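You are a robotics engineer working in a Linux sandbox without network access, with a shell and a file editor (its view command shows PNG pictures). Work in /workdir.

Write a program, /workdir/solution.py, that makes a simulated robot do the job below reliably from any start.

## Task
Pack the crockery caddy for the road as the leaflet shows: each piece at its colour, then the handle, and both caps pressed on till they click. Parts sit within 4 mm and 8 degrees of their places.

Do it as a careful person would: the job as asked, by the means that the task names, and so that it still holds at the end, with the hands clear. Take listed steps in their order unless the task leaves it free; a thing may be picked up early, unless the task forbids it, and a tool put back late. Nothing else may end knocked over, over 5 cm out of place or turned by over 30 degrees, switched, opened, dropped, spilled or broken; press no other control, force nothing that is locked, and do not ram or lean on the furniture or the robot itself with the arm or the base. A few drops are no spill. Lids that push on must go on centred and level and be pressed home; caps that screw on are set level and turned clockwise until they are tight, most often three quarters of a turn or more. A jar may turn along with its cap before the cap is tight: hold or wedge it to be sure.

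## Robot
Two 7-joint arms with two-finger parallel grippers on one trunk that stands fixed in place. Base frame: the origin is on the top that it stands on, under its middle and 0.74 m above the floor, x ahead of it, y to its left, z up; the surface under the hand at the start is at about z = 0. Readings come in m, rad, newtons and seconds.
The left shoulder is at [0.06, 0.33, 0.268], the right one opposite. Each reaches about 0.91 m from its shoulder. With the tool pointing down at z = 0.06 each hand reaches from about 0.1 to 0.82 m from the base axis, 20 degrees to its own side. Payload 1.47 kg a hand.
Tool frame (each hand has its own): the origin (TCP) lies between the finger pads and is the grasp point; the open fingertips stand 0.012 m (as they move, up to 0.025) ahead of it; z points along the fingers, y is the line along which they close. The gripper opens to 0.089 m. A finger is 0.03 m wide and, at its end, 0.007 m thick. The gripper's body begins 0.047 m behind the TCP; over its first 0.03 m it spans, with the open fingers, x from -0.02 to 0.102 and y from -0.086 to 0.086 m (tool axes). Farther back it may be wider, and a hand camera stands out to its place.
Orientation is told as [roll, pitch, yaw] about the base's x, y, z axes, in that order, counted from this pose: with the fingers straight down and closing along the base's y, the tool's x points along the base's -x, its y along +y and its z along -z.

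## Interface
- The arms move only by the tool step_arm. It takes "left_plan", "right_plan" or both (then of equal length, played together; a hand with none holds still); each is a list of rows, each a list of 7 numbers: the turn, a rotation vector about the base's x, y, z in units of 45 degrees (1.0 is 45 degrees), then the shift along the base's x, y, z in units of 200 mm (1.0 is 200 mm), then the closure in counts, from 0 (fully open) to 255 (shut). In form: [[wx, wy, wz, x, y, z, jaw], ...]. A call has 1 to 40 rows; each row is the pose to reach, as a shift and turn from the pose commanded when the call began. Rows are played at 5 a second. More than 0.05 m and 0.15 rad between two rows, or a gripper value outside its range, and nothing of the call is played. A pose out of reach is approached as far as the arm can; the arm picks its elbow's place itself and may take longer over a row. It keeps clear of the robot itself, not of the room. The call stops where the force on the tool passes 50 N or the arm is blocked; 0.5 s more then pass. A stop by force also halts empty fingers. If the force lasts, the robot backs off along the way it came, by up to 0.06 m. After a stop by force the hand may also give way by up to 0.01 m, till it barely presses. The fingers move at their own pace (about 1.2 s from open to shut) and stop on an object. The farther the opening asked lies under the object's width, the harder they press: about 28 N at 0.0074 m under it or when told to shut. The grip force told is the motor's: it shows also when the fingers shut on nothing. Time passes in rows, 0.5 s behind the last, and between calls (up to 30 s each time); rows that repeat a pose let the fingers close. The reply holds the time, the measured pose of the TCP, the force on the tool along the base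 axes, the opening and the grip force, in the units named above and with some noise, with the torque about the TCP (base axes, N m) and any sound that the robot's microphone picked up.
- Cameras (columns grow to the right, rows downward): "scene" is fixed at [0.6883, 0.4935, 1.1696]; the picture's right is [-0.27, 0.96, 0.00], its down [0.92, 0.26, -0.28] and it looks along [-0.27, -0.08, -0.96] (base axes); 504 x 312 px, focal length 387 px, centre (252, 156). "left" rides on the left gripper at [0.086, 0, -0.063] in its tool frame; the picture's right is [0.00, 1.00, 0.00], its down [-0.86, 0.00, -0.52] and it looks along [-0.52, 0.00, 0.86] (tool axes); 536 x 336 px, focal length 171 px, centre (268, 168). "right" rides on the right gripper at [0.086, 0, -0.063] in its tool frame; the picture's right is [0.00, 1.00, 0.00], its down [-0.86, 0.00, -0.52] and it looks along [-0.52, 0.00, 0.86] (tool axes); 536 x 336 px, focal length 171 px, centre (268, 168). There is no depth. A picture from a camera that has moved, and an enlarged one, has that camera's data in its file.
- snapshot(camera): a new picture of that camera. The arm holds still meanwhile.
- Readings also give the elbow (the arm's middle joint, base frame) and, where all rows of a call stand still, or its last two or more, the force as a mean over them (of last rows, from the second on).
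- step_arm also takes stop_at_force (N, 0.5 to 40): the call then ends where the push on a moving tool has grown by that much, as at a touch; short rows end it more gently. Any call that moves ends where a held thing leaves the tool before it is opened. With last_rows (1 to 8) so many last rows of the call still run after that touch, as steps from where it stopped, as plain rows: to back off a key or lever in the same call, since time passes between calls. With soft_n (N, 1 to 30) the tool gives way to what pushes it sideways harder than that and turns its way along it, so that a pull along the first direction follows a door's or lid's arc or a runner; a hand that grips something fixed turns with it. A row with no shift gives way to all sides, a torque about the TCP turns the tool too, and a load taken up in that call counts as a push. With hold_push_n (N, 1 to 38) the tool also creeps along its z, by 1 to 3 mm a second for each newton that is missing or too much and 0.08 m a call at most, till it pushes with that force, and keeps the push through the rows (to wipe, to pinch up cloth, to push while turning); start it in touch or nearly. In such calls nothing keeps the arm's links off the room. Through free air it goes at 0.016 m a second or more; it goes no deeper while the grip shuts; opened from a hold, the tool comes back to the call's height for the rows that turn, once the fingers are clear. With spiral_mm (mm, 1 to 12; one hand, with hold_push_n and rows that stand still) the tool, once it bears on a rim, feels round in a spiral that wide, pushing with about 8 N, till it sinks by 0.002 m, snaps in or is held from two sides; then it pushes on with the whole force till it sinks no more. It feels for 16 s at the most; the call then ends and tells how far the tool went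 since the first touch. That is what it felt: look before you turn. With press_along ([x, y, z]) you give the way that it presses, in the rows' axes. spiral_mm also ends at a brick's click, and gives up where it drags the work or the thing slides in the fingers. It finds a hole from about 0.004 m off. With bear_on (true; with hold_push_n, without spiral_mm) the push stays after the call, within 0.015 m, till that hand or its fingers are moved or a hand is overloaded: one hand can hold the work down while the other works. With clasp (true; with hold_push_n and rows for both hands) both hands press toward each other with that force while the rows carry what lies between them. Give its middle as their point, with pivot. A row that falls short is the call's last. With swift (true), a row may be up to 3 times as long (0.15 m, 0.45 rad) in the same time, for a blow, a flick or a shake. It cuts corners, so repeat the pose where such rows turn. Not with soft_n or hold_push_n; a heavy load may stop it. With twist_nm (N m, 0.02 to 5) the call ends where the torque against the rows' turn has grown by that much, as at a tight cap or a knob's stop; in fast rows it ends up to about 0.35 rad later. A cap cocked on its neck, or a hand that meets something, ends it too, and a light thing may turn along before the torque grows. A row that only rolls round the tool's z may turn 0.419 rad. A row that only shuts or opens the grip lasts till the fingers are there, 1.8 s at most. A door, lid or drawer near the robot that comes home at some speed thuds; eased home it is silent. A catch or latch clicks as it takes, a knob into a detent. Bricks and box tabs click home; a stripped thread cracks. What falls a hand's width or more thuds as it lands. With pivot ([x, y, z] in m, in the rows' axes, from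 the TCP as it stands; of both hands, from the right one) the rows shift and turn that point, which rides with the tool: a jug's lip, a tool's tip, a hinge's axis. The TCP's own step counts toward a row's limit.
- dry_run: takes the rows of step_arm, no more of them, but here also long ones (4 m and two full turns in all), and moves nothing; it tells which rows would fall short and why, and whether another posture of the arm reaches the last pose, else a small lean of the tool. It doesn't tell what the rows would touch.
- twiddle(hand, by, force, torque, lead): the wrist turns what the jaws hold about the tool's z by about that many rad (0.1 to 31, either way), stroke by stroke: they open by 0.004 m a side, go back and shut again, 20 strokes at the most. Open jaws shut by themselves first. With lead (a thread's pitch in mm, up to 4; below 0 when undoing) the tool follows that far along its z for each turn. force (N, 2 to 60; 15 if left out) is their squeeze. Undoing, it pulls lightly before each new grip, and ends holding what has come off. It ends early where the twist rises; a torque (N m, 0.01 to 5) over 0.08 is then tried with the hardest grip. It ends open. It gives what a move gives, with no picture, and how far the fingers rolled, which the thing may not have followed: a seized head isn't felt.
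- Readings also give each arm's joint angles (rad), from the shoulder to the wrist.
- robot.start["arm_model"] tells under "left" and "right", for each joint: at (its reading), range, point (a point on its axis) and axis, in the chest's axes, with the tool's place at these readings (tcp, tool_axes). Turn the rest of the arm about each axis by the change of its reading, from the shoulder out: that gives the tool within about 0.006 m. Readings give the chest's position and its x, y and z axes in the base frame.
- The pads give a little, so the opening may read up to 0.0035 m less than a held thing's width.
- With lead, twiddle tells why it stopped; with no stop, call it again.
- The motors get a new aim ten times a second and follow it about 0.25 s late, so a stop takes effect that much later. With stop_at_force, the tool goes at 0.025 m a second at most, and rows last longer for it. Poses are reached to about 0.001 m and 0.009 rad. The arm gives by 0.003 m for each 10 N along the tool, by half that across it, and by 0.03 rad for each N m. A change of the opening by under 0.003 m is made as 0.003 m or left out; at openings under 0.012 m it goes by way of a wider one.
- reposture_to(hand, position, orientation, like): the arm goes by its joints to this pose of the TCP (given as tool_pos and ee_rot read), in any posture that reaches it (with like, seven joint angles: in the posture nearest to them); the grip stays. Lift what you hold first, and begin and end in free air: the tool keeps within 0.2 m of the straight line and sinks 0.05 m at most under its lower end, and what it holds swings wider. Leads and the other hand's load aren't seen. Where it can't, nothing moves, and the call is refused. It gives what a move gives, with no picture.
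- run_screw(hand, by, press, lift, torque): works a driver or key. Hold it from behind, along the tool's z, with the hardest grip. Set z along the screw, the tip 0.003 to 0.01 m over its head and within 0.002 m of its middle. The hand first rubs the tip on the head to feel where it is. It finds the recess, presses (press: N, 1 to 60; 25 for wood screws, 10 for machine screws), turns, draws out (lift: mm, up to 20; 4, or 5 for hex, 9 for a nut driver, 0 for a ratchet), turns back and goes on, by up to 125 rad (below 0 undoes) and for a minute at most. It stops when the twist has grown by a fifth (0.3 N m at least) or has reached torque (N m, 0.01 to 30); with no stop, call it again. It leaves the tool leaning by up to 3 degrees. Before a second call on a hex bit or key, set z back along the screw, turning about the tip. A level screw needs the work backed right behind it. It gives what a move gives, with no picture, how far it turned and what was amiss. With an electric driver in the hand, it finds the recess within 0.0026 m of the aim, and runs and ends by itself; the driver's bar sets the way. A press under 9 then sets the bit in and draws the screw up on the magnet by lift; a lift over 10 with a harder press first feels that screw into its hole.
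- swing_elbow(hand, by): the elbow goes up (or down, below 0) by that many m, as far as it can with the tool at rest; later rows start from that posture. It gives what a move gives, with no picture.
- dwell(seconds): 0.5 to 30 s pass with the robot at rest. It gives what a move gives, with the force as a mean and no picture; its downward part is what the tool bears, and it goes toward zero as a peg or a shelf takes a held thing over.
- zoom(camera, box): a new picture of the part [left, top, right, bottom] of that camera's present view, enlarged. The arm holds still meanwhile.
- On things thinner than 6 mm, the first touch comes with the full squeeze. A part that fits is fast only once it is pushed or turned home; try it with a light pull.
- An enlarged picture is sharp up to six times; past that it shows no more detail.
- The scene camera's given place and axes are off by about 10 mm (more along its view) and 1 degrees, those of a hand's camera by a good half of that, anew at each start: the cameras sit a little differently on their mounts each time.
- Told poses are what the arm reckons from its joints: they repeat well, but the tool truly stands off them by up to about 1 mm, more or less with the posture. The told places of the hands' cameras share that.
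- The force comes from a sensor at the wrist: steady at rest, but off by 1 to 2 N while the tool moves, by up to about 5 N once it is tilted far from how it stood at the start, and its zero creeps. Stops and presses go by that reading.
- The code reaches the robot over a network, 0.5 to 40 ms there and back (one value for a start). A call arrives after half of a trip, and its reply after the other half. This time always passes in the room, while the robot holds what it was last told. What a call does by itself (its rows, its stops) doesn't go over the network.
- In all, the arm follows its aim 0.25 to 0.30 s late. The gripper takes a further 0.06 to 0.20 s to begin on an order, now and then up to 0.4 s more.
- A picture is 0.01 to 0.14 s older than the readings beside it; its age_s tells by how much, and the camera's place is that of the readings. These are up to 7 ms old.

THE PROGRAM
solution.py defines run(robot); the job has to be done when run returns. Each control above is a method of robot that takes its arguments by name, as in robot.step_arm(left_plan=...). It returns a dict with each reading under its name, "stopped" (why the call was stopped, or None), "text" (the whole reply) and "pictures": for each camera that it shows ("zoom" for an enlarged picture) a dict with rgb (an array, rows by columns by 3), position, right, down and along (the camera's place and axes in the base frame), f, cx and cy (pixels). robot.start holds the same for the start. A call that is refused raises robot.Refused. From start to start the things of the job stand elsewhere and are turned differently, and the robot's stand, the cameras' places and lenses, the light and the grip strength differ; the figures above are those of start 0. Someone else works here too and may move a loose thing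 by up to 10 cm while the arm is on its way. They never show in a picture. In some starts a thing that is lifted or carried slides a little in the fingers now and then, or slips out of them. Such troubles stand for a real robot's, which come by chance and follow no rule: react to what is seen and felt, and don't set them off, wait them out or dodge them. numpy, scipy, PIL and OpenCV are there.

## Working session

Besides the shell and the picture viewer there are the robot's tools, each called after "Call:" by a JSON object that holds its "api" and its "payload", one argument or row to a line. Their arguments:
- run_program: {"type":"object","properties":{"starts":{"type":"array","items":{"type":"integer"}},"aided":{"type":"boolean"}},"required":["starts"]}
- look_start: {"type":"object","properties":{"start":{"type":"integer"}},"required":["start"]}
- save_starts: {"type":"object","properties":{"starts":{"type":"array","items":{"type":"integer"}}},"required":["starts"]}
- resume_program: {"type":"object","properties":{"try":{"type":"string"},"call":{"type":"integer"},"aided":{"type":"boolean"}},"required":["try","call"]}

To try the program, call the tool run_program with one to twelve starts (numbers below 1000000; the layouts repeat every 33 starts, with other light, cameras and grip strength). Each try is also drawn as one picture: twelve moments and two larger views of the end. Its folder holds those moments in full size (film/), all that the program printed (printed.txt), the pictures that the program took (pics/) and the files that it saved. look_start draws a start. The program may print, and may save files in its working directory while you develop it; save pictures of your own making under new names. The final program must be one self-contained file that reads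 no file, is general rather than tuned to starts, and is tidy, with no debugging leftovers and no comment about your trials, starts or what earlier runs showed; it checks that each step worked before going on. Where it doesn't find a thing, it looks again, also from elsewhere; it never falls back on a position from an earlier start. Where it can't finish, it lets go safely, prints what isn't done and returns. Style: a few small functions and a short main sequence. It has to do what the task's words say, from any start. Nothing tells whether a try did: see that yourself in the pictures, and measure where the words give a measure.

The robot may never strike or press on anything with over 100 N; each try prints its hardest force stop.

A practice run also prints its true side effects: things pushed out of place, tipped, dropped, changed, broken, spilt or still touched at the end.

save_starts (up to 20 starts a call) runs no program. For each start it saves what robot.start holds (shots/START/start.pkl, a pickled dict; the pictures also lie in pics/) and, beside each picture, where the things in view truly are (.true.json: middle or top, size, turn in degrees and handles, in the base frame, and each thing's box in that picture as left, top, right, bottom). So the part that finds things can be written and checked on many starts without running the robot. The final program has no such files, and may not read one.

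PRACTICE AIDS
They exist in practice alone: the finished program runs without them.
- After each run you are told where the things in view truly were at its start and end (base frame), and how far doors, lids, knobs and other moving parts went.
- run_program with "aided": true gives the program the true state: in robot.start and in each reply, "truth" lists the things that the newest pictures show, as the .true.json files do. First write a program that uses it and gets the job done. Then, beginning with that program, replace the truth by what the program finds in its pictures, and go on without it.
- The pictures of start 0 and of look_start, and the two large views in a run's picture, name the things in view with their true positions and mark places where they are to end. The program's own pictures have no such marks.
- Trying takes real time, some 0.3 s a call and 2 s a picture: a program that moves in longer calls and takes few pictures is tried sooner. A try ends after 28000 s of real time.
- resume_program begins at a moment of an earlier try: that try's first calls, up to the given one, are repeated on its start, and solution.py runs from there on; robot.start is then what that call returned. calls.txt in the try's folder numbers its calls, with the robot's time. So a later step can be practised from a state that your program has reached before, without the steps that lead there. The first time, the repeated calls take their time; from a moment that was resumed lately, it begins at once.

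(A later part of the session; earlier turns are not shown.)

```bash
cd /workdir; cat src/a_geometry.py src/b_shapes.py
```

```text
"""Packs the crockery caddy: plates, cups, egg cups, spoons, salt pot, handle and two caps.

Things are found by fitting their outlines to the hand cameras' pictures. Grasps and paths are
chosen against a model of all that stands on the table. Lengths are in m, angles in rad, and a
pose is a 4 x 4 matrix in the base frame.
"""
from contextlib import suppress
from copy import copy
from dataclasses import dataclass, replace
from functools import cache, cached_property

import cv2
import numpy as np
from numpy.linalg import inv, norm
from scipy.ndimage import gaussian_filter, map_coordinates, maximum_filter1d
from scipy.sparse.csgraph import dijkstra
from scipy.spatial import ConvexHull, distance_matrix
from scipy.spatial.transform import Rotation


class Trouble(Exception):
    """A step did not work."""


# ---------------------------------------------------------------- geometry

def frame(at=(0, 0, 0), turn=(0, 0, 0)):
    """The pose (or poses) with this origin and rotation vector."""
    at, turn = np.broadcast_arrays(np.array(at, float), np.array(turn, float))
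    pose = np.tile(np.eye(4), at.shape[:-1] + (1, 1))
    pose[..., :3, :3] = Rotation.from_rotvec(turn.reshape(-1, 3).copy()).as_matrix().reshape(at.shape + (3,))
    pose[..., :3, 3] = at
    return pose


def spin(axis, angles):
    return frame(turn=np.multiply.outer(angles, np.eye(3)["xyz".index(axis)]))


def lifted(pose, height):
    return frame(np.multiply.outer(height, (0, 0, 1))) @ pose


def apply(pose, points):
    return points @ pose[..., :3, :3].swapaxes(-1, -2) + pose[..., None, :3, 3]


def offset(start, end):
    """The shift and the turn, along the base's axes, that lead from one pose to another."""
    turn = Rotation.from_matrix(end[..., :3, :3] @ start[..., :3, :3].swapaxes(-1, -2))
    return end[..., :3, 3] - start[..., :3, 3], turn.as_rotvec()


def moved(pose, shift, turn):
    result = frame(turn=turn) @ pose
    result[..., :3, 3] = pose[..., :3, 3] + shift
    return result


def roll_of(pose):
    """How far a thing on its side is turned about its own z, from where its x points down."""
    return np.arctan2(pose[2, 1], -pose[2, 0])


def box(xs, ys, zs):
    return np.stack(np.meshgrid(xs, ys, zs, indexing="ij"), -1).reshape(-1, 3).astype(float)


def lathe(*profile, at=(0, 0), n=60):
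    """Points on the circles (radius, height) round an upright axis."""
    a = np.arange(n) * 2 * np.pi / n
    return np.vstack([np.c_[at[0] + r * np.cos(a), at[1] + r * np.sin(a), np.full(n, z)] for r, z in profile])


def solid(points):
    """The convex hull of the points, as planes: its faces and bevels on its edges."""
    bevels = np.delete(box(*[(-1, 0, 1)] * 3), 13, 0)
    normals = np.r_[ConvexHull(points).equations[:, :3], bevels / norm(bevels, axis=1, keepdims=True)]
    normals = np.unique(normals.round(6), axis=0)
    return np.c_[normals, -(points @ normals.T).max(0)]


def column(radius, bottom, top, at=(0, 0)):
    return solid(lathe((radius * 1.02, bottom), (radius * 1.02, top), at=at, n=12))


def gap(planes, points):
    """How far the points lie outside a solid."""
    flat, planes = np.float32(points.reshape(-1, 3).T), np.float32(planes)
    parts = [(planes[:, :3] @ some + planes[:, 3:]).max(0) for some in np.array_split(flat, 1 + flat.shape[1] // 2000, 1)]
    return np.concatenate(parts).reshape(points.shape[:-1])


def hidden(solids, eye, points):
    """Which of the points lie behind one of the solids, seen from the eye."""
    result = np.zeros(len(points), bool)
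    rays = points - eye
    reach = 1 - .003 / norm(rays, axis=1)
    for planes in solids:
        rate = rays @ planes[:, :3].T + 1e-12
        cross = -(planes[:, :3] @ eye + planes[:, 3]) / rate
        enter = np.where(rate < 0, cross, 0).max(1)
        result |= enter < np.minimum(np.where(rate > 0, cross, 1).min(1), reach)
    return result


# ---------------------------------------------------------------- the things of the job

COLOURS = ("red", "yellow", "green", "blue")
LANES = {colour: (k - 1.5) * .036 for k, colour in enumerate(COLOURS)}
CUP_RINGS = dict(red=(-.049, -.125), blue=(-.049, .125), yellow=(.025, -.125), green=(.025, .125))
EGG_RINGS = dict(red=(.155, -.125), yellow=(.097, -.125), green=(.097, .125), blue=(.155, .125))
SALT_RING, POSTS = (.157, 0), ((-.012, -.084), (-.012, .084))
FLOOR, SHOULDER, PIN_TIP, CAP_TOP = .008, .182, .206, .0173
ROUND, YAWS = (spin("z", np.arange(n) * 2 * np.pi / n) for n in (24, 36))
UPRIGHT, LEANS, BOTH_SIDES = ROUND[:1], tuple(np.arange(-5, 6) * .17), (0, np.pi)
ALL_SIDES = tuple(np.arange(24) * np.pi / 12)
ANY_LEAN = tuple(np.outer((-1, 1), (.17, .5, .68, .85, 1.02, 1.2, 1.57, 1.9, 2.2, 2.5)).ravel())    # for a thing that has fallen
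STANDING = (.03, .03, 1e-5, 1e-5, 1e-5, .5)


@dataclass
class Shape:
    """How a kind of thing looks and what room it takes, in its own frame."""
    outlines: list          # (points, colour): convex features whose edges show in a picture
    solids: list            # convex bodies
    marks: list             # (points, colour, weight): where a colour speaks for or against the thing
    rests: np.ndarray       # the attitudes in which it is looked for
    alike: np.ndarray = None    # the turns that leave it as it is
    doubts: np.ndarray = None   # the turns that only leave its first outline as it is
    slack: tuple = STANDING     # how far a fit may shift and turn it
    falls: np.ndarray = None    # the attitudes in which it may lie on its side

    @property
    def points(self):
        return np.vstack([points for points, _ in self.outlines])

    @property
    def middle(self):
        return (self.points.min(0, keepdims=True) + self.points.max(0)) / 2

    @property
    def stances(self):
        """The attitudes in which it is stood on the table."""
        return UPRIGHT if self.alike is ROUND else ROUND[::3]

    @cached_property
    def bulk(self):
        """Points on the outlines and all through the solids."""
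        grid = box(*[np.linspace(a, b, int((b - a) / .015) + 2) for a, b in zip(self.points.min(0), self.points.max(0))])
        return np.r_[self.points[::3], grid[np.min([gap(planes, grid) for planes in self.solids], 0) < .002]]


@dataclass
class Grip:
    """How a kind of thing is taken: the fingers close along its x and may lean about the pivot."""
    pivot: tuple
    bite: float             # how far the fingertips go past the pivot
    width: float
    opening: float
    leans: tuple = LEANS
    sides: tuple = (0,)     # the turns about z from which the hand may come
    slope: float = 0        # of the faces that the fingers close on
    spare: float = .007     # how much wider they open to let go and rise past the thing
    risk: float = 0         # what it costs more than a plain grip

    @property
    def loose(self):
        """The opening that lets it go."""
        return max(self.width + self.spare, .014)


@dataclass(eq=False)
class Thing:
    name: str
    shape: Shape
    grips: tuple = ()           # the ways to take it, the best first
    seat: np.ndarray = None     # its place, in the caddy's frame
    entry: float = 0            # how far above its place it first meets the caddy
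    rescues: tuple = ()         # more ways to take it, should it have fallen
    pose: np.ndarray = None
    packed: bool = False
    troubles: int = 0

    @property
    def points(self):
        return apply(self.pose, self.shape.points)

    @property
    def middle(self):
        return apply(self.pose, self.shape.middle)[0]

    @property
    def has_fallen(self):
        return self.shape.falls is not None and self.pose[2, 2] < .98

    @property
    def is_askew(self):
        """Whether it is tall and thin, and neither stands nor lies flat: its tilt is then too unsure to stand it up."""
        return self.has_fallen and self.shape.alike is not ROUND and abs(self.pose[2, 2:] - self.shape.falls[0, 2, 2:]).max() > .005

    def solids(self):
        return [planes @ inv(self.pose) for planes in self.shape.solids]


def on_side(foot, belly, height):
    """The attitudes of a round thing that lies on its foot's edge and on its belly at that height."""
    slope = np.arctan2(belly - foot, height)
    return ROUND[::2] @ frame((-height / 2, 0, foot * np.cos(slope)), (0, np.pi / 2 - slope, 0))


def vessel(colour, *profile, rim=True):
    """A round thing with this outer profile, from the foot to the top."""
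    foot, radius, height = profile[0][0], profile[1][0], profile[-1][1]
    outlines = [(lathe(*profile), colour)] + rim * [(lathe(profile[-1]), colour)]
    marks = [(lathe((.6 * foot, .3 * height), (.7 * radius, .9 * height), n=8), colour, 1),
             (lathe((foot + .01, 0), (radius + .008, height), n=8), colour, -1)]
    return Shape(outlines, [column(radius, 0, height)], marks, UPRIGHT, ROUND, falls=on_side(foot, *profile[1]) if rim else None)


def on_edge(points):
    """Points laid out round z, stood up round x."""
    return points[:, (2, 1, 0)]


def plate(colour):
    rim, upper = on_edge(lathe((.085, .007), (.085, .004), n=120)), on_edge(lathe((.079, .005), n=24))
    upper = upper[upper[:, 2] > .03]
    solids = [solid(on_edge(lathe(*faces, n=16))) for faces in [((.086, .007), (.086, .004)), ((.069, .004), (.059, -.007))]]
    return Shape([(rim, colour)], solids, [(upper, colour, 1), (upper * (1, 1.2, 1.2), colour, -1)],
                 rests=lifted(YAWS[:18] @ spin("y", -.06), .089), alike=UPRIGHT,
                 slack=(.03, .03, .0002, 1e-5, .001, .5))


def spoon(colour):
    stem = vessel(colour, (.0057, 0), (.0057, .076), rim=False)
    bowl = on_edge(lathe(*[(k, .0034 - .0074 * (1 - k * k)) for k in (1, .8, .55, .2)], n=40))
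    bowl = bowl * (1, .016, .0243) + (0, 0, .1215)
    marks = [(box([0], [0], np.linspace(.01, .07, 7)), colour, 1), (lathe((.014, .02), (.014, .06), n=8), colour, -1)]
    return Shape(stem.outlines + [(bowl, "any")],
                 [column(.006, 0, .1), solid(box((-.004, .004), (-.016, .016), (.097, .146)))],
                 marks, UPRIGHT, UPRIGHT, doubts=ROUND, slack=(.03, .03, .002, 1e-5, 1e-5, .5),
                 falls=np.vstack([ROUND @ frame((-.073 * side, 0, .0057), (0, side * np.pi / 2, 0)) for side in (1, -1)]))


def salt_pot():
    lid = (.0171, .048), (.0171, .055), (.0132, .061)
    outlines = [(lathe(*profile), "any") for profile in (((.017, 0), lid[0]), lid, lid[2:])]
    marks = [(lathe((.007, .061), n=6), "grey", 1), (lathe((.007, .015), (.007, .04), n=4), "grey", .5),
             (lathe((.03, .061), (.03, 0), n=8), "grey", -1.5)]
    return Shape(outlines, [column(.017, 0, .062)], marks, UPRIGHT, ROUND, falls=on_side(.017, .017, .055))


def handle():
    bar, arch = box((-.0129, .0129), (-.1, .1), (0, .012)), lathe((.0058, -.04), (.0058, .04))[:, (0, 2, 1)] + (0, 0, .044)
    holes = [(lathe((.0052, .012), at=(0, y)), "black") for y in (-.084, .084)]
    marks = [(box([0], np.linspace(-.04, .04, 7), [.044]), "black", 1), (box((-.014, .014), (-.03, .03), [.044]), "black", -1),
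             (box((-.006, .006), (-.095, -.07, .07, .095), [.012]), "wood", 1)]
    return Shape([(bar, "wood"), (arch, "black")] + holes,
                 [solid(bar), solid(box((-.006, .006), (-.058, .058), (0, .05)))], marks, YAWS[:18], ROUND[::12])


def cap():
    profile = (.0114, 0), (.0114, .015), (.0091, CAP_TOP)
    body = vessel("black", *profile, rim=False)
    return replace(body, outlines=body.outlines + [(lathe(profile[-1]), "any")])


def caddy():
    rings = ([(at, .0318, .0335, colour) for colour, at in CUP_RINGS.items()]
             + [(at, .0206, .0175, colour) for colour, at in EGG_RINGS.items()] + [(SALT_RING, .0212, .022, "white")])
    outlines = [(lathe((r, FLOOR), (r, z), at=at), colour) for at, r, z, colour in rings]
    for colour, y in LANES.items():
        for xs, z in [((.1228, .1288), .0523), ((.0833, .086), .0582), ((-.086, -.0833), .0582)]:
            outlines.append((box(xs, (y - .011, y + .011), [z]), colour))
    solids = [solid(box(*spans)) for spans in [((-.087, .182), (-.165, .165), (0, FLOOR)),
                                               ((-.086, .086), (-.072, .072), (0, .058)),
                                               ((.086, .132), (-.072, .072), (0, .052))]]
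    solids += [column(r - .002, 0, z - .001, at) for at, r, z, _ in rings]
    solids += [column(r, 0, z, at) for at in POSTS for r, z in [(.007, SHOULDER), (.0045, PIN_TIP)]]
    marks = [(lathe((r - .002, z), at=at, n=10), colour, 1) for at, r, z, colour in rings[:8]]
    marks.append((box(np.linspace(-.07, .16, 5), np.linspace(-.07, .07, 4), [.03]), "grey", 3))
    return Shape(outlines, solids, marks, YAWS)


def stand():
    body = box((-.022, .022), (-.072, .072), (0, .047))
    marks = [(box((-.015, .015), np.linspace(-.066, .066, 7), [.047]), "white", 1),
             (box((-.035, .035), np.linspace(-.085, .085, 7), [.047]), "white", -1)]
    return Shape([(body, "any"), (body[1::2], "white")], [solid(body)], marks, YAWS[:18])


def leaflet():
    lean = spin("y", -np.pi / 6)
    face = apply(lean, box([0], (-.2126, .2126), (0, .33)))
    marks = [(apply(lean, box([0], np.linspace(-w, w, 9), zs)), "paper", weight)
             for w, zs, weight in [(.2, (.012, .16, .32), 1), (.24, (.345,), -.5)]]
    marks += [(apply(lean, box([0], (-.23, .23), np.linspace(.02, .3, 5))), "paper", -.5),
              (box([.015], np.linspace(-.2, .2, 9), [0]), "paper", -.5)]
    return Shape([(face, "any")], [solid(np.r_[face, face * (1, 1, 0)])], marks, YAWS[np.arange(-5, 6)])


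RACK = Shape([], [solid(box((-.073, .073), (-.087, .087), (0, .056)))], [], UPRIGHT)


def steps():
    """The leaflet's steps in their order, each with the things that it packs."""
    def seat(x, y, z=FLOOR, yaw=0):
        return frame((x, y, z), (0, 0, yaw))

    def across(*waists):
        return [Grip((0, 0, z), bite, width, width + more, ANY_LEAN, spare=.015)
                for bite, more in [(.012, .02), (.005, .009)] for z, width in waists]

    def by_ends(length):
        return [Grip((0, 0, length / 2), bite, length, length + .016, (0,), slope=np.pi / 2) for bite in (.01, .002)]

    by_rim = [Grip((.0052, 0, .0815), bite, .003, .02, LEANS[k:-k], BOTH_SIDES, .05) for bite, k in [(.008, 3), (.005, 1)]]
    by_wall = [Grip((0, 0, z), bite, .06, .08) for z, bite in [(.078, .02), (.082, .018), (.082, .013)]]
    by_lip = Grip((.026, 0, .085), .014, .007, .03, slope=.05, spare=.015, risk=10)
    by_band = [Grip((0, 0, .032), bite, .042, .06) for bite in (.016, .01)]
    by_lid = [Grip((0, 0, .047), bite, .034, .054) for bite in (.018, .012, .006)]
    by_arch = [Grip((0, 0, .044), .018, .0114, .035), Grip((0, 0, .044), .007, .0114, .024, risk=10)]
    by_side = [Grip((0, 0, .011), .006, .0228, .042),
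               Grip((0, -.0053, .0099), 0, .0228, .042, (.5,), risk=6), Grip((0, .0053, .0099), 0, .0228, .042, (-.5,), risk=6)]
    by_bowl = Grip((0, 0, .1215), .007, .007, .03, sides=BOTH_SIDES)
    by_stem = Grip((0, 0, .066), .012, .0114, .05, (-1.02, -.85, 1.02), ALL_SIDES, spare=.03)
    off_table = [Grip((0, 0, z), bite, .0114, .026, (lean, -lean), ALL_SIDES, spare=.03)
                 for z in (.06, .035, .012) for bite, lean in [(-.001, 1.2), (-.004, 1.02), (-.007, .85), (.004, 1.57)]]

    # A plate stands on a facet of its rim, so that it does not roll.
    plates = [Thing(c + " plate", plate(c), by_rim, seat(0, y, FLOOR + .0843, np.pi / 2) @ spin("x", np.pi / 24), .052)
              for c, y in LANES.items()]
    cups = [Thing(c + " cup", vessel(c, (.0257, 0), (.0301, .085)), by_wall + [by_lip], seat(*at), .027,
                  across((.075, .06), (.045, .057), (.015, .054))) for c, at in CUP_RINGS.items()]
    egg_cups = [Thing(c + " egg cup", vessel(c, (.0158, 0), (.0211, .031), (.0211, .038)), by_band, seat(*at), .011,
                      across((.032, .042)) + by_ends(.038)) for c, at in EGG_RINGS.items()]
    spoons = [Thing(c + " spoon", spoon(c), [by_bowl, by_stem, replace(by_bowl, opening=.016)], seat(.11, y, yaw=np.pi / 2), .046, off_table)
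              for c, y in LANES.items()]
    salt = Thing("salt pot", salt_pot(), by_lid, seat(*SALT_RING), .016, across((.047, .034), (.02, .034)) + by_ends(.061))
    top = Thing("handle", handle(), by_arch, seat(POSTS[0][0], 0, SHOULDER), .025)
    caps = [Thing(side + " cap", cap(), by_side, seat(*at, SHOULDER + .012), .013) for side, at in zip(("right", "left"), POSTS)]
    return [plates, cups, egg_cups, spoons, [salt], [top], caps]
```

```bash
cd /workdir; cat src/c_arm.py src/e_plan.py
```

```text
# ---------------------------------------------------------------- arms

DOWN = np.diag([-1., 1, -1, 1])
WIDEST = .0888
LINK_RADII = np.array([.056, .058, .052, .052, .058, .056, .052, .052, .055, .05, .058, .055, .052, .045])


def tool_pose(at, yaw, tilt=0.0):
    return frame(at) @ spin("z", yaw) @ spin("y", tilt) @ DOWN


def level(pose):
    """The pose without its lean, and with its z down."""
    return tool_pose(pose[:3, 3], np.arctan2(-pose[0, 1], pose[1, 1]))


PARKED = dict(left=tool_pose((.36, .72, .36), -1.7, -.6), right=tool_pose((.40, -.46, .35), 1.7, -.7))


def fingertip(width):
    """How far the fingertips stand ahead of the TCP at this opening."""
    return np.sqrt(.055 ** 2 - (width / 2 - .009) ** 2) - .030


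def hand_blocks(width):
    """Fingers and body of the gripper, each as the corners of its far and its near face."""
    tip, half = fingertip(width), width / 2
    blocks = [(box((-.015, .015), (s * half, s * (half + .007)), [tip]),
               box((-.017, .017), (s * half, s * (half + .034)), [tip - .06])) for s in (-1, 1)]
    for xs, y, zs in [((-.02, .02), half + .042, (-.045, -.085)), ((-.038, .038), .054, (-.075, -.16)),
                      ((.04, .103), .022, (-.047, -.12)), ((-.056, -.04), .02, (-.07, -.12))]:
        blocks.append(tuple(box(xs, (-y, y), [z]) for z in zs))
    return blocks


@cache
def hand_points(width):
    """Points all over the gripper's surface, in the tool frame."""
    points = []
    for far, near in hand_blocks(width):
        corners = np.array([far, near]).reshape(2, 2, 2, 3)
        sides = near[2] - near[0], near[1] - near[0], near[0] - far[0]
        grid = box(*[np.linspace(0, 1, int(norm(side) / .012) + 2) for side in sides])
        u, v, w = (np.c_[1 - t, t] for t in grid[(grid % 1 == 0).any(1)].T)
        points.append(np.einsum("ni,nj,nk,kijc->nc", u, v, w, corners))
    return np.vstack(points)


class Arm:
    """One arm: its kinematics, its moves and its camera."""

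    def __init__(self, robot, side):
        self.robot, self.side = robot, side
        model, chest = robot.start["arm_model"][side], np.array(robot.start["chest position"])
        self.zero, self.limits = np.array(model["at"]), np.array(model["range"])
        self.points = np.array(model["point"]) + chest
        self.axes = model["axis"] / norm(model["axis"], axis=1, keepdims=True)
        self.rest = frame(model["tcp"] + chest)
        self.rest[:3, :3] = np.transpose(model["tool_axes"])
        self.foot = column(.062, 0, .34, self.points[0])
        self.parked = self.posture(PARKED[side][None])[0][0]
        self.mount = np.eye(4)      # from the camera's told pose to its true one
        self.gain = np.ones(3, np.float32)
        self.opening = WIDEST       # as last asked
        self.clicked = False
        self.blocked = []           # postures in which it could not go on, or which it refused
        self.read(robot.start)

    def read(self, reply):
        turn = Rotation.from_euler("xyz", reply[self.side + "_ee_rot"]).as_rotvec()
        self.pose = frame(reply[self.side + "_tool_pos"], turn) @ DOWN
        self.joints = np.array(reply[self.side + "_joint angles"])
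        self.width = reply[self.side + "_width"]
        self.force = np.array(reply[self.side + "_ft_force"])
        self.clicked |= any(sound in str(reply.get("heard")) for sound in ("click", "snap"))
        if "blocked" in str(reply["stopped"]):
            self.blocked.append(self.joints)
        return reply["stopped"]

    def forward(self, joints):
        """For each row of joint angles: the tool's pose, and a point and the axis of each joint."""
        chain, points, axes = np.tile(np.eye(4), (len(joints), 1, 1)), [], []
        for point, axis, angles in zip(self.points, self.axes, (joints - self.zero).T):
            points.append(chain[:, :3, :3] @ point + chain[:, :3, 3])
            axes.append(chain[:, :3, :3] @ axis)
            chain = chain @ frame(point, np.outer(angles, axis)) @ frame(-point)
        return chain @ self.rest, np.stack(points, 1), np.stack(axes, 1)

    def links(self, joints):
        """For each row of joint angles: the middles of balls that cover the links, from the shoulder out."""
        tool, points, axes = self.forward(joints)
        shoulder, upper, elbow, wrist, hand = points[:, (0, 2, 3, 4, 6)].swapaxes(0, 1)
        forearm = wrist - .65 * axes[:, 4] * ((wrist - elbow) * axes[:, 4]).sum(1, keepdims=True)
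        reach, along = upper - shoulder, tool[:, :3, 2]
        return np.stack([shoulder - .065 * axes[:, 1], shoulder + .33 * reach - .055 * axes[:, 1], shoulder + .35 * reach,
                         shoulder + .65 * reach, upper, elbow, elbow + .055 * axes[:, 3], (elbow + forearm) / 2 + .045 * axes[:, 3],
                         forearm, (forearm + wrist) / 2, wrist, hand - .085 * along, hand, hand + .07 * along], 1)

    def follow(self, joints, poses, free=np.ones(7), steps=12):
        """The joint angles that small steps lead to, and by how much they miss the poses."""
        for _ in range(steps):
            reached, points, axes = self.forward(joints)
            shift, turn = offset(reached, poses)
            miss = np.c_[shift, .3 * turn]
            rates = np.concatenate([np.cross(axes, reached[:, None, :3, 3] - points), .3 * axes], 2) * free[:, None]
            step = (rates @ np.linalg.solve(rates.swapaxes(1, 2) @ rates + 1e-5 * np.eye(6), miss[..., None]))[..., 0]
            joints = joints + step / np.maximum(1, abs(step).max(1, keepdims=True) / .3)
        return joints, norm(miss, axis=1)

    def posture(self, poses, swing=0.0):
        """Joint angles for the poses with the elbow swung aside by that much, and their miss."""
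        wrist = poses[:, :3, 3] - .247 * poses[:, :3, 2] - self.points[0]
        bearing = np.arctan2(wrist[:, 1], wrist[:, 0])
        yaw, way = np.arctan2(-poses[:, 0, 1], poses[:, 1, 1]), np.sign(self.axes[0, 2])
        joints = np.tile([0, -.2, 0, 2., 0, 1.3, 0], (len(poses), 1))
        joints[:, 0], joints[:, 2] = way * bearing - swing, swing
        joints[:, 6] = way * (np.pi - (yaw - bearing) % (2 * np.pi))
        joints, miss = self.follow(joints, poses, np.arange(7) != 2, 16)
        joints[:, 6] = (joints[:, 6] + np.pi) % (2 * np.pi) - np.pi
        return joints, miss

    def order(self, control, **arguments):
        """Gives the robot an order; tells why it stopped on the way, if it did."""
        try:
            return self.read(getattr(self.robot, control)(**arguments))
        except self.robot.Refused as refusal:
            raise Trouble(f"the robot refused a move ({refusal})") from refusal

    def play(self, shifts, turns=0, **options):
        """Plays these shifts and turns, one a row."""
        jaw = round(255 * float(np.clip(1 - self.opening / WIDEST, 0, 1)))
        shifts, turns = np.broadcast_arrays(shifts, turns)
        rows = [np.r_[turn / (np.pi / 4), shift / .2].tolist() + [jaw] for shift, turn in zip(shifts, turns)]
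        return self.order("step_arm", **{self.side + "_plan": rows}, **options)

    def move(self, pose, stride=.045, **options):
        """Goes straight to the pose."""
        shift, turn = offset(self.pose, pose)
        count = min(int(max(norm(shift) / stride, norm(turn) / .13)) + 1, 39)
        parts = np.minimum(np.arange(1, count + 2) / count, 1)
        return self.play(np.outer(parts, shift), np.outer(parts, turn), **options)

    def stay(self, rows=3, **options):
        return self.play(np.zeros((rows, 3)), **options)

    def grip(self, opening):
        self.opening = opening
        self.stay()

    def swing(self, joints):
        """Goes by the joints to this posture."""
        pose = self.forward(joints[None])[0][0]
        turn = Rotation.from_matrix((pose @ DOWN)[:3, :3]).as_euler("xyz")
        try:
            return self.order("reposture_to", hand=self.side, position=pose[:3, 3].tolist(),
                              orientation=turn.tolist(), like=joints.tolist())
        except Trouble:
            self.blocked.append(joints)
            raise

# ---------------------------------------------------------------- planning

ROOM = [solid(box(*spans)) for spans in [((-1, 1), (-1.5, 1.5), (-1, 0)),           # the table
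                                         ((-1, -.18), (-1.5, 1.5), (0, 2)),         # the wall behind it
                                         ((-.14, .042), (-.042, .042), (0, .11)),   # the robot's clamp
                                         ((-.08, -.01), (-.03, .03), (0, 2))]]      # and its pole
KNUCKLES = np.array([(0, -.055, -.025), (0, .055, -.025), (.07, 0, -.085)])     # and the camera, in the tool frame
SWINGS = np.array([0, -.4, .4, -.8, .8, -1.2, 1.2])
ROOMY, CRAMPED = 6, 40      # the costs under which a way is good enough, and over which it is hardly one
TRAVEL = .23    # above this height nothing on the table is in the way
STRIDE = .9     # how far a joint turns in one move
BERTH, SAG = .013, .022     # the room left round a load that is carried low, and the more left under it
GRID = np.dstack(np.mgrid[-.25:.8:.007, -.5:1.1:.007])     # where the height of things is reckoned
SPOTS = box(np.arange(-.04, .62, .02), np.arange(-.3, .95, .02), [0])     # where a load may pass


def crowding(solids, points, least, scale, radius=0.0):
    """For each set of points: a cost that grows as they near the solids, and is infinite too near."""
    cost = np.zeros(len(points))
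    if len(points):
        centres = points.mean(1)
        spread = norm(points - centres[:, None], axis=2).max() + np.max(radius) + least + 5 * scale
        for planes in solids:
            near = (gap(planes, centres) < spread) & np.isfinite(cost)
            room = (gap(planes, points[near]) - radius).min(1) - least
            cost[near] += np.where(room > 0, np.exp(-abs(room) / scale), np.inf)
    return cost


def link_cost(arm, joints, solids):
    """The cost of each posture: the arm near solids or itself, near its joints' ends, or near where it was blocked."""
    balls, others = arm.links(joints), [planes for planes in solids if planes is not arm.foot]
    play = np.minimum(joints - arm.limits[:, 0], arm.limits[:, 1] - joints).min(1)
    fold = norm(apply(arm.forward(joints)[0], KNUCKLES)[:, :, None] - balls[:, None, :3], axis=3).min((1, 2))
    shunned = sum(2 * np.exp(-3 * norm(joints - blocked, axis=1) ** 2) + np.exp(-2 * norm((joints - blocked)[:, :4], axis=1) ** 2)
                  for blocked in arm.blocked)
    return 3 * (crowding(others, balls, .008, .015, LINK_RADII) + crowding([arm.foot], balls[:, 9:], .02, .02, LINK_RADII[9:])
                + np.where(play > .1, np.exp(-abs(play) / .15), np.inf) + np.exp((.095 - fold) / .01) + shunned)


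@cache
def surroundings(arm):
    """What is always in the arm's way: the room, and the other arm where it is parked, with a berth round its foot."""
    balls = arm.other.links(arm.other.parked[None])[0]
    bodies = [lathe((.7 * r, -.7 * r), (r, 0), (.7 * r, .7 * r), (0, r), (0, -r), n=8) + at for at, r in zip(balls, LINK_RADII + .02)]
    links = [solid(np.vstack(bodies[a:b])) for a, b in [(0, 3), (2, 6), (5, 11), (10, 14)]]
    return ROOM + links + [column(.115, 0, .36, arm.other.points[0])]


def above(thing, pose, tools, width):
    """The tool poses raised to where the hand and the thing in it can travel."""
    lowest = np.minimum(apply(tools, hand_points(width))[..., 2].min(-1), apply(pose, thing.shape.points)[:, 2].min())
    return lifted(tools, np.maximum(TRAVEL - lowest, .04))


def grasps(grip):
    """The tool poses of this grip, in the thing's frame."""
    tools = tool_pose((0, 0, 0), np.add(grip.sides, np.pi / 2)[:, None], np.array([grip.leans])).reshape(-1, 4, 4)
    return frame(grip.pivot, (0, grip.slope, 0)) @ tools @ frame((0, 0, grip.bite - fingertip(grip.width)))


def backed(tools, height):
    """The tool poses drawn back by that height, square to the line along which the fingers close."""
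    up = (0, 0, 1) - tools[..., :3, 1] * tools[..., 2:3, 1]
    return frame(height * up / up[..., 2:]) @ tools


def hand_cost(tools, widths, solids, least):
    """The cost of each tool pose for the hand coming down open, and shut. The widths are those two openings."""
    lean, roll = 1 + tools[:, 2, 2], abs(tools[:, 2, 1])
    cost = np.where((lean < .7) & (roll < .55), lean + 20 * roll ** 2, np.inf)
    for rise, width in [(0, widths[0]), (.05, widths[0]), (0, widths[1])]:
        ok = np.isfinite(cost)
        cost[ok] += crowding(solids, apply(backed(tools[ok], rise), hand_points(width)), least, .006)
    return cost


def approach_costs(arms, thing, pose, holds, widths, solids, least=.001):
    """For each arm: the cost of each hold, turned in all ways that are alike, and the posture to come down from."""
    tools = (pose @ thing.shape.alike @ holds[:, None]).reshape(-1, 4, 4)
    cost = hand_cost(tools, widths, solids, least)
    for arm in arms:
        costs, postures = np.full(len(tools), np.inf), np.zeros((len(tools), 7))
        ok = np.isfinite(cost) & (norm(pose[:2, 3] - arm.points[0, :2]) < .8)
        costs[ok] = cost[ok] + hand_cost(tools[ok], widths, surroundings(arm), least)
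        ok = np.isfinite(costs)
        if ok.any():
            low, swing = np.repeat(tools[ok], len(SWINGS), 0), np.tile(SWINGS, ok.sum())
            high = above(thing, pose, low, widths[1])
            start, miss = arm.posture(high, swing)
            total, joints = np.where(miss < 1e-4, .6 * abs(swing), np.inf), start.copy()
            for part in np.linspace(0, 1, 4):
                go = np.isfinite(total)
                if go.any():
                    joints[go], miss = arm.follow(joints[go], (high + part * (low - high))[go], steps=4)
                    total[go] += np.where(miss < 1e-4, link_cost(arm, joints[go], solids + surroundings(arm)) / 3, np.inf)
            best = total.reshape(ok.sum(), -1).argmin(1) + np.arange(ok.sum()) * len(SWINGS)
            costs[ok], postures[ok] = costs[ok] + total[best], start[best]
        yield costs.reshape(len(holds), -1), postures.reshape(len(holds), -1, 7)


@dataclass
class Approach:
    """A way to bring an arm's hand to a thing: straight down from a posture."""
    cost: float
    arm: Arm
    posture: np.ndarray
    grip: Grip
    hold: np.ndarray        # the tool's pose in the thing's frame


def plan_take(arms, thing, goal, solids, busy):
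    """The best way to take the thing so that it can be set down at the goal, or None."""
    best = Approach(np.inf, None, None, None, None)
    for rank, grip in enumerate([*thing.rescues, *thing.grips] if thing.has_fallen else thing.grips):
        holds = grasps(grip)
        takes = list(approach_costs(arms, thing, thing.pose, holds, (grip.opening, grip.width), solids))
        usable = np.flatnonzero(np.isfinite([take for take, _ in takes]).any((0, 2)))
        puts = approach_costs(arms, thing, goal, holds[usable], (grip.loose, grip.width), solids) if len(usable) else []
        for arm, (take, postures), (put, _) in zip(arms, takes, puts):
            cost = take[usable] + put.min(1, keepdims=True) + (arm is not busy) + 2 * rank + grip.risk
            i, j = np.unravel_index(cost.argmin(), cost.shape)
            if cost[i, j] < best.cost:
                best = Approach(cost[i, j], arm, postures[usable[i], j], grip, thing.shape.alike[j] @ holds[usable[i]])
        if best.cost < max(ROOMY, 2 * rank + 4):
            break
    return best if best.arm else None


def plan_put(arm, thing, grip, hold, goal, solids):
    """The best way to set down at the goal a thing that is held like that, or None."""
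    (cost, postures), = approach_costs([arm], thing, goal, hold[None], (grip.loose, grip.width), solids, -.002)
    j = cost.argmin()
    return Approach(cost[0, j], arm, postures[0, j], grip, thing.shape.alike[j] @ hold) if np.isfinite(cost[0, j]) else None


def free_spots(solids, table, near):
    """A few spots on the table, well apart and back from its edges; first the roomy ones near this point."""
    spots = box(np.arange(.16, table[2] - .06, .02), np.arange(table[1] + .1, table[3] - .1, .02), [.005])
    room = np.min([gap(planes, spots) for planes in solids], 0)
    merit = np.where(room > .05, np.minimum(room, .09) - .1 * norm(spots - near, axis=1), -np.inf)
    for _ in range(8):
        spot = spots[merit.argmax()]
        if np.isfinite(merit.max()):
            yield frame(spot * (1, 1, 0))
        merit[norm(spots - spot, axis=1) < .1] = -np.inf


def way_cost(arm, way, points, solids):
    """The cost of going through these postures with these points of the tool frame."""
    joints = np.vstack([np.linspace(a, b, 12)[1:] for a, b in zip(way, way[1:])])
    crowded = crowding(solids, apply(arm.forward(joints)[0], points), .004, .012) + link_cost(arm, joints, solids)
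    return crowded.max() + abs(np.diff(way, axis=0)).sum()


def in_strides(way):
    """The postures after the first one, with more between those that lie too far apart."""
    return [stop for a, b in zip(way, way[1:]) for stop in np.linspace(a, b, int(abs(b - a).max() / STRIDE) + 2)[1:]]


def high_route(arm, end, points, solids):
    """Postures that lead the arm, and these points of its tool frame, over everything to the end posture."""
    direct = np.linspace(arm.joints, end, 3)
    ways = [direct[::2], np.array([arm.joints, arm.parked, end])]
    for out, up in [(0, .04), (0, .08), (0, .14), (0, .2), (.1, .06), (.2, .1)]:
        raised = arm.follow(direct, frame((out, 0, up)) @ arm.forward(direct)[0])[0]
        ways += [np.r_[direct[:1], via, direct[2:]] for via in (raised[1:2], raised)]
    costs = [way_cost(arm, way, points, solids) for way in ways]
    if np.isinf(min(costs)):
        raise Trouble("there is no free way for the arm")
    return in_strides(ways[np.argmin(costs)])


def relief(solids):
    """How high the solids reach over each point of the grid, with a berth round them."""
    tops = np.zeros(GRID.shape[:2])
    for planes in solids:
        slopes = planes[:, 2] + 1e-7
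        heights = (BERTH - planes[:, 3] - GRID @ planes[:, :2].T) / slopes
        top, bottom = heights[..., slopes > 0].min(-1), heights[..., slopes < 0].max(-1)
        tops = np.maximum(tops, np.where(top > bottom, top, 0))
    return tops


def height_at(tops, points):
    cells = (points[..., :2] - GRID[0, 0]) / (GRID[1, 1] - GRID[0, 0])
    return map_coordinates(tops, np.moveaxis(cells, -1, 0), order=0, mode="nearest")


def shortfall(tops, tools, points):
    """How far each tool pose has to rise for these points of its frame to pass over the relief."""
    points = apply(tools, points)
    return (height_at(tops, points) + SAG - points[..., 2]).max(-1)


def lowest_path(arm, end, points, solids, tops, table):
    """Tool poses and postures along the way to under the end posture that keeps lowest and freest."""
    direct = arm.forward(np.linspace(arm.joints, end, 20))[0]
    spots = np.r_[direct[[0, -1], :3, 3] * (1, 1, 0), SPOTS]
    apart = distance_matrix(spots, spots) + 1e-6
    part = apart[0] / (apart[0] + apart[1])
    yaw = offset(direct[:-1], direct[1:])[1][:, 2].sum()
    lean = offset(spin("z", yaw) @ direct[0], direct[-1])[1]
    tools = frame(turn=np.outer(part, lean)) @ spin("z", part * yaw) @ direct[0]
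    tools[:, :3, 3] = spots
    tools = lifted(tools, shortfall(tops, tools, points))
    joints, miss = arm.follow(arm.joints + np.outer(part, end - arm.joints), tools, steps=8)
    risk = (apply(tools, points)[..., 2].min(1) + height_at(gaussian_filter(tops, 5), spots)
            + np.maximum(spots[:, 0] - table[2] + .05, 0) + .01 * np.minimum(link_cost(arm, joints, solids) + 1e4 * miss, 1e3))
    before = dijkstra(np.where(apart < .03, apart * (risk + risk[:, None]), 0), indices=1, return_predecessors=True)[1]
    path = [0]
    while before[path[-1]] >= 0:
        path.append(before[path[-1]])
    return tools[path], joints[path]


def low_route(arm, end, height, points, solids, table):
    """Postures that lead a load round what stands on the table, low enough for a fall to do no harm; or None.

    They begin straight above the tool, and end at that height or more under the end posture."""
    tops = relief(solids)
    tools, joints = lowest_path(arm, end, points, solids, tops, table)
    heights = maximum_filter1d(np.r_[tools[:-1, 2, 3], max(tools[-1, 2, 3], height)], 3)

    def is_short_cut(a, b):
        return abs(b - a).max() < STRIDE and shortfall(tops, arm.forward(np.linspace(a, b, 12))[0], points).max() < SAG / 3

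    for extra in (0, .03, .06) * (len(tools) > 1):
        joints, miss = arm.follow(joints, lifted(tools, heights + extra - tools[:, 2, 3]))
        stops = [0]
        while stops[-1] < len(joints) - 1:
            ahead = np.arange(len(joints))[stops[-1] + 1:][:8]
            stops.append(max(k for k in ahead if k == ahead[0] or is_short_cut(joints[stops[-1]], joints[k])))
        if miss.max() < 1e-3 and np.isfinite(way_cost(arm, joints[stops], points, solids)):
            return [joints[0], *in_strides(joints[stops])]
    return None
```

```bash
cd /workdir; sed -n 1,320p src/f_cell.py
```

```text
# ---------------------------------------------------------------- the work

LOOKOUTS = dict(right=[((.36, -.12, .28), -2.9, .1), ((.30, .10, .28), -4.5, 0), ((.33, .20, .28), -3.0, -.2),
                       ((.28, .22, .28), -1.4, .35), ((.27, .12, .28), .2, 0), ((.25, -.05, .30), -1.5, .2)],
                left=[((.28, .72, .32), -1.57, .2), ((.42, .62, .30), -3.14, 0), ((.38, .47, .30), -4.7, 0),
                      ((.40, .18, .30), -4.7, 0), ((.42, 0, .30), -3.6, 0), ((.43, .30, .28), -3.14, 0),
                      ((.38, .42, .30), -1.3, 0)])
CHECKS = [LOOKOUTS["left"][k] for k in (3, 5, 6)]
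TILES = ([20, 0, 288, 168], [248, 0, 516, 168], [134, 110, 402, 278])
GRIPPED = (.002, .002, .002, 1e-5, 1e-5, 1e-5)  # how far a held thing may be off, in the level tool's frame
SLID = (.0002, .001, .006, 1e-5, 1e-5, 1e-5)
TILTED = (.0005, .001, .006, .05, .08, .01)
IN_SEAT = (.004, .004, .002, .07, .07, .1)      # and a standing thing, in its own
IN_SLOT = (.004, .004, .002, 1e-5, .07, .1)     # a plate's roll does not show
EDGE_ON = (.004, 1e-5, .0002, 1e-5, .001, .1)   # seen from its edge, a plate only shows a shift across
ASKEW = (.03, .03, .003, 1e-5, .05, .5)         # a plate that has been moved may stand higher or lean otherwise
# A plate is led down its slot's wall with its foot toward that wall, so that it stays upright.
TO_WALL = frame((0, -.0027, .033), (-.03, 0, 0)) @ frame((0, 0, -.033))
NEAR = .05      # the hand looks from this far above its grasp
GIVE, SINK = .00015, .0003      # how far the arm gives for each newton, sideways and along the tool
AROUND = (-.13, -.13, .13, .13)     # where a thing that has been moved is looked for first
TRIES, PATIENCE = 4, 5     # how often one move is tried, and how often a thing may give trouble
TAPS = lathe((.0009, 0), n=6), lathe((.0018, 0), n=12), lathe((.0027, 0), n=18)     # where to feel for a hole
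PRESSES = [Grip((0, np.copysign(.014, lean) * np.cos(lean), CAP_TOP + .014 * np.sin(abs(lean))), 0, 0, 0, (-lean,))
           for lean in (.17, -.17, .34, -.34, .5, -.5)]     # with the edge of the shut fingertips


class Cell:
    """The robot, and what it knows of the things on the table."""

    def __init__(self, robot):
        self.robot = robot
        self.arms = [Arm(robot, side) for side in LOOKOUTS]
        self.arms[0].other, self.arms[1].other = self.arms[::-1]
        self.arm = self.arms[1]     # the one at work; the other is parked
        self.steps = steps()
        self.plates, *_, (self.salt,), (self.handle,), self.caps = self.steps
        self.caddy, self.rack = Thing("caddy", caddy()), Thing("plate rack", RACK)
        self.parts = [thing for step in self.steps for thing in step]
        self.pieces = [thing for step in self.steps[1:-2] for thing in step]    # these can be set aside
        self.sought = [Thing("leaflet", leaflet()), Thing("spoon stand", stand())] + self.parts
        self.table = self.held = self.grip = self.hold = self.origin = self.bias = None
        self.surveys = 0

    def blockers(self, *but):
        things = [thing for thing in [self.caddy, self.rack] + self.sought if thing.pose is not None and thing not in but]
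        return [arm.foot for arm in self.arms] + [planes for thing in things for planes in thing.solids()]

    def loose(self):
        return [thing for thing in self.parts if thing.pose is not None and not thing.packed]

    def strays(self):
        """The things that have fallen, and a cap that is left perched on its pin."""
        return [thing for thing in self.loose() if thing.has_fallen or thing in self.caps and thing.pose[2, 3] > SHOULDER]

    def goal(self, thing):
        return self.caddy.pose @ (TO_WALL @ thing.seat if thing in self.plates else thing.seat)

    def place(self, thing, pose):
        """Takes note of where a thing is; what is packed goes with the caddy."""
        for part in self.parts:
            if thing is self.caddy and part.packed:
                part.pose = pose @ inv(thing.pose) @ part.pose
        thing.pose = pose

    def plan(self, thing, goal, without=()):
        return plan_take(self.arms, thing, goal, self.blockers(thing, *without), self.arm)

    # ------------------------------------------------------------ getting about

    def outline(self):
        """Points on the hand and on what it holds, in the tool frame."""
        if not self.held:
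            return hand_points(self.arm.opening)
        return np.r_[hand_points(self.grip.width), apply(inv(self.hold), self.held.shape.bulk)]

    def is_holding(self):
        return self.held is not None and self.arm.width > max(self.grip.width / 2, self.grip.width - .006)

    def check_hold(self):
        if self.held and not self.is_holding():
            raise Trouble("it slipped out of the fingers")

    def rise(self, height=None):
        """Goes straight up, gently at first, to this height or else clear of everything."""
        arm, start = self.arm, self.arm.pose
        up = TRAVEL - apply(start, self.outline())[:, 2].min() if height is None else height - start[2, 3]
        stopped = up > 0 and (arm.move(lifted(start, min(up, .03)), stride=.01) or up > .03 and arm.move(lifted(start, up)))
        self.check_hold()
        if stopped:
            raise Trouble("the hand was stopped on its way up")

    def travel(self, posture, height=None):
        """Goes to the posture over everything; or, given a height, keeps low and ends about that high under it."""
        arm, points, solids = self.arm, self.outline(), self.blockers(self.held) + surroundings(self.arm)
        low = height and low_route(arm, posture, height, points, solids, self.table)
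        note("  low", [int(1000 * apply(tool, points)[:, 2].min()) for tool in arm.forward(np.array(low))[0]] if low else None) if height else 0
        self.rise(arm.forward(low[0][None])[0][0, 2, 3] if low else None)
        for stop in low[1:] if low else high_route(arm, posture, points, solids):
            stopped = arm.swing(stop)
            self.check_hold()
            if stopped:
                raise Trouble("the arm was stopped on its way")

    def use(self, arm):
        if arm is not self.arm:
            self.travel(self.arm.parked)
            self.arm = arm

    # ------------------------------------------------------------ looking

    def look(self, *subjects, boxes=()):
        """A picture from the working hand, and enlargements of these boxes and sets of points."""
        arm = self.arm
        wide = View(self.robot.snapshot(camera=arm.side)["pictures"][arm.side], arm, True)
        boxes = list(boxes) + [wide.box_round(points) for points in subjects if wide.shows(points) > .1]
        return [wide] + [View(self.robot.zoom(camera=arm.side, box=b)["pictures"]["zoom"], arm, False) for b in boxes]

    def tour(self, arm, lookouts, *subjects, boxes=(), aside=0):
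        views = []
        self.use(arm)
        for at, yaw, tilt in lookouts:
            pose = tool_pose(np.add(at, (.03 * aside, 0, .04 * aside)), yaw + .3 * aside, tilt)
            try:
                self.travel(arm.posture(pose[None])[0][0])
            except Trouble as trouble:
                print("a lookout is out of reach:", trouble)
            views += self.look(*subjects, boxes=boxes)
        return views

    def calibrate(self, arm, views):
        """Sets the camera's colours by the table, and its place on the hand by the caddy."""
        balance(arm, views)
        outlines = self.caddy.shape.outlines
        for pose in candidates(self.caddy.shape, [view for view in views if view.wide], WORKSPACE, []):
            pose = fit(outlines, pose, views, reaches=(.02, .015) + COARSE, arm=arm)
            if support(outlines, pose, views) > FOUND:
                for view in views:
                    view.develop()
                return pose
            arm.mount = np.eye(4)
        raise Trouble("the caddy is not to be seen")

    def is_there(self, thing, views, slack=IN_SEAT):
        """Whether the pictures show the thing near where it is known to be; if so, that is corrected."""
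        if thing.pose is None:
            return False
        shape, blockers = thing.shape, self.blockers(thing)
        pose = fit(shape.outlines, thing.pose, views, blockers, np.minimum(shape.slack, slack), COARSE[1:])
        score = support(shape.outlines, pose, views, blockers)
        note("  there", thing.name, (pose[:3, 3] - thing.pose[:3, 3]) * 1000, score)
        if score > FOUND:
            self.place(thing, pose)
        return score > FOUND

    def survey(self):
        """Finds all things from the lookouts of both hands, which differ from one survey to the next."""
        views, first, aside = [], self.caddy.pose is None, self.surveys % 2
        self.surveys += 1
        for arm in self.arms:
            own = self.tour(arm, LOOKOUTS[arm.side], boxes=TILES, aside=aside)
            found = self.calibrate(arm, own) if first else None
            views += own
        if first:
            self.caddy.pose, self.table = found, table_extent(views)
        else:
            self.find_again(self.caddy, views, self.table)
        lost = [thing for thing in self.sought if not thing.packed and not self.is_there(thing, views)]
        for thing in lost:
            thing.pose = None
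        for thing in lost:
            pose, score = search(thing.shape, views, self.blockers(), self.table)
            if not first and thing.shape.falls is not None:
                for fallen in search_fallen(thing.shape, views, self.blockers(), self.table):
                    note("  fallen", thing.name, score, fallen[1], fallen[0][:3, 2:].T)
                    pose, score = fallen if fallen[1] > score + .08 else (pose, score)
            thing.pose = pose if score > FOUND else None
            note("  search", thing.name, None if pose is None else pose[:3, 3], score) if not first or score < .38 else 0
        plates = np.array([thing.pose for thing in self.plates if self.is_there(thing, views)])    # they hide one another
        if self.rack.pose is None and len(plates):
            self.rack.pose = frame(plates[:, :3, 3].mean(0) * (1, 1, 0), (0, 0, np.arctan2(*plates[0, 1::-1, 0])))

    def find_again(self, thing, views, area):
        """If the thing is in plain view but no longer where it was, finds it within the area; tells if it did."""
        shape, blockers = thing.shape, self.blockers(thing, *[part for part in self.parts if part.packed and thing is self.caddy])
        if not is_missing(shape, thing.pose, views, blockers):
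            return False
        before = support(shape.outlines, thing.pose, views, blockers, .002)
        pose, score = search(shape, views, blockers, area)
        note("  doubt", thing.name, before, score, None if pose is None else (pose - thing.pose)[:3, 3] * 1000)
        if score > FOUND + before:
            self.place(thing, pose)
        return score > FOUND + before

    def notice_changes(self, views):
        """Whether any loose thing near the hand has been moved; if so, it is found anew."""
        near = [thing for thing in [self.caddy] + self.sought[1:] if thing.pose is not None and not thing.packed
                and not thing.has_fallen and thing is not self.held and norm((thing.pose - self.arm.pose)[:2, 3]) < .3]
        changed = [thing for thing in near if self.find_again(thing, views, np.tile(thing.pose[:2, 3], 2) + AROUND)]
        if any(thing in self.plates for thing in changed):    # one picture does not place a plate well
            raise Trouble("a plate is not where it was")
        return bool(changed)

    def make_sure(self, thing, views):
        """Checks by close pictures that the thing is where and as it was thought to be."""
        if not self.is_there(thing, views, EDGE_ON if thing in self.plates else IN_SEAT):
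            thing.pose = None
            raise Trouble("it is not where it was")
        if thing is self.salt and (thing.has_fallen or thing.troubles):     # from afar, its two ends look alike
            turned = end_for_end(thing.shape, thing.pose, views, self.blockers(thing))
            if turned is not None:
                thing.pose = turned
                raise Trouble("it is the other way round")

    def has_slid(self, *places):
        """Corrects the hold where the pictures from all these places agree on that; tells if it changed much."""
        arm, shape = self.arm, self.held.shape
        places = [[view.corrected(arm.pose @ self.bias @ inv(view.tool)) for view in views] for views in places]
        fingers = [solid(apply(arm.pose, np.r_[block])) for block in hand_blocks(arm.width)[:3]]

        def scores(pose):
            return np.array([support(shape.outlines, pose, views, fingers) for views in places])

        pose = before = arm.pose @ inv(self.hold)
        for slack, drops, turns in [(SLID, np.arange(5) * .006, [0]), (TILTED, [0, .006], [0, -.1, .1])]:
            starts = [lifted(arm.pose @ spin("y", turn) @ inv(arm.pose) @ pose, -drop) for drop in drops for turn in turns]
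            fits = [fit(shape.outlines, start, sum(places, []), fingers, slack, FINE, level(arm.pose)) for start in starts]
            seen = max(fits, key=lambda seen: scores(seen).min())
            note("  hold", apply(seen - before, np.zeros((1, 3)))[0] * 1000, np.degrees(norm(offset(seen, before)[1])), scores(pose), scores(seen), "TAKEN" * int((scores(seen) > scores(pose) + .12).all()))
            if (scores(seen) > scores(pose) + .12).all():
                pose = seen
        self.hold = inv(pose) @ arm.pose
        return norm(offset(before, pose)[1]) > .05

    # ------------------------------------------------------------ handling

    def reach(self, thing, spot):
        """Brings the open fingers just above the thing, to take it to the spot or else to its place."""
        for _ in range(3):
            way = self.plan(thing, self.goal(thing) if spot is None else spot)
            if not way:
                raise Trouble("there is no room to take it")
            note(thing.name, way.cost, way.arm.side, "tilt", np.degrees(np.arcsin((thing.pose @ way.hold)[2, 0])))
            self.use(way.arm)
            self.travel(way.posture)
            if self.notice_changes(self.look(boxes=TILES)):
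                continue
            self.arm.opening = way.grip.opening
            if self.arm.move(backed(thing.pose @ way.hold, NEAR), stop_at_force=8):
                raise Trouble("the hand met something")
            views = self.look(thing.points)
            if not self.notice_changes(views):
                self.make_sure(thing, views)
                return way
            self.rise()
        raise Trouble("things keep moving")

    def take(self, thing, spot=None):
        """Grips the thing."""
        way = self.reach(thing, spot)
        arm, grip = way.arm, way.grip
        arm.move(backed(thing.pose @ way.hold, NEAR - .008))
        if arm.move(thing.pose @ way.hold, stop_at_force=6) and (arm.pose - thing.pose @ way.hold)[2, 3] > .003:
            raise Trouble("the fingers met something")
        arm.grip(0)
        note("  width", arm.width * 1000, grip.width * 1000, arm.force)
        if not max(grip.width - .004, .0015) < arm.width < grip.width + .004:
            raise Trouble("the fingers did not close on it")
        views, blockers = self.look(thing.points), self.blockers(thing)
        if thing is self.handle:    # its hole is in view only now
            self.is_there(thing, views)
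        seen = fit(thing.shape.outlines, thing.pose, views, blockers, GRIPPED, FINE, level(arm.pose))
        across = arm.pose[:3, 1] * (arm.pose[:3, 1] @ (seen - thing.pose)[:3, 3])
        note("  bias", (seen - thing.pose)[:3, 3] * 1000, across * 1000, support(thing.shape.outlines, seen, views, blockers))
        if is_missing(thing.shape, seen, views, blockers) and not thing.troubles:
            raise Trouble("it does not seem to be well between the fingers")
        if thing in self.plates:
            thing.shape.slack = ASKEW
        self.held, self.grip, self.origin = thing, grip, frame(across) @ thing.pose
        self.hold, self.bias = inv(self.origin) @ arm.pose, inv(arm.pose) @ self.origin @ inv(seen) @ arm.pose

    def carry(self, spot=None):
        """Brings the held thing just above the spot, or else above its place, and gives the pictures from there."""
        arm, thing = self.arm, self.held
        for _ in range(TRIES):
            goal = self.goal(thing) if spot is None else spot
            way = plan_put(arm, thing, self.grip, self.hold, goal, self.blockers(thing))
            if not way:
                raise Trouble("there is no room to set it down")
            # A plate would not survive a fall from any height, except into a slot.
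            self.travel(way.posture, None if thing in self.plates else (goal @ way.hold)[2, 3] + thing.entry + .04)
            self.hold, thing.pose = way.hold, arm.pose @ inv(way.hold)
            high = self.look(thing.points, self.caddy.points)
            if self.notice_changes(high):
                continue
            stopped = arm.move(lifted(goal @ self.hold, thing.entry + .016), stop_at_force=6)
            self.check_hold()
            thing.pose = arm.pose @ inv(self.hold)
            low = self.look(np.r_[thing.points, apply(goal, thing.shape.points)])
            tilted = thing not in self.plates and self.origin[2, 2] > .98 and self.has_slid(high[:2], low)
            if not tilted and not stopped:
                return low
        raise Trouble("it does not get near its place")

    def aim(self, views):
        """Corrects the caddy's pose by close pictures of the held thing's ring or slot."""
        thing, outlines = self.held, self.caddy.shape.outlines
        thing.pose, mouth = self.arm.pose @ inv(self.hold), lifted(self.goal(thing), thing.entry)
        for view in views:
            for points, _ in thing.shape.outlines:
                view.blank(apply(thing.pose, points), .002)
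        seen = fit(outlines, self.caddy.pose, views, self.blockers(), (.002, .002, .001, 1e-5, 1e-5, .005), FINE, about=frame(mouth[:3, 3]))
        shift = ((seen - self.caddy.pose) @ thing.seat)[:3, 3]
        note("  caddy", shift * 1000, support(outlines, seen, views, self.blockers()))
        self.place(self.caddy, frame(shift * (1, 1, 0)) @ self.caddy.pose)

    def is_in(self, home):
        self.check_hold()
```

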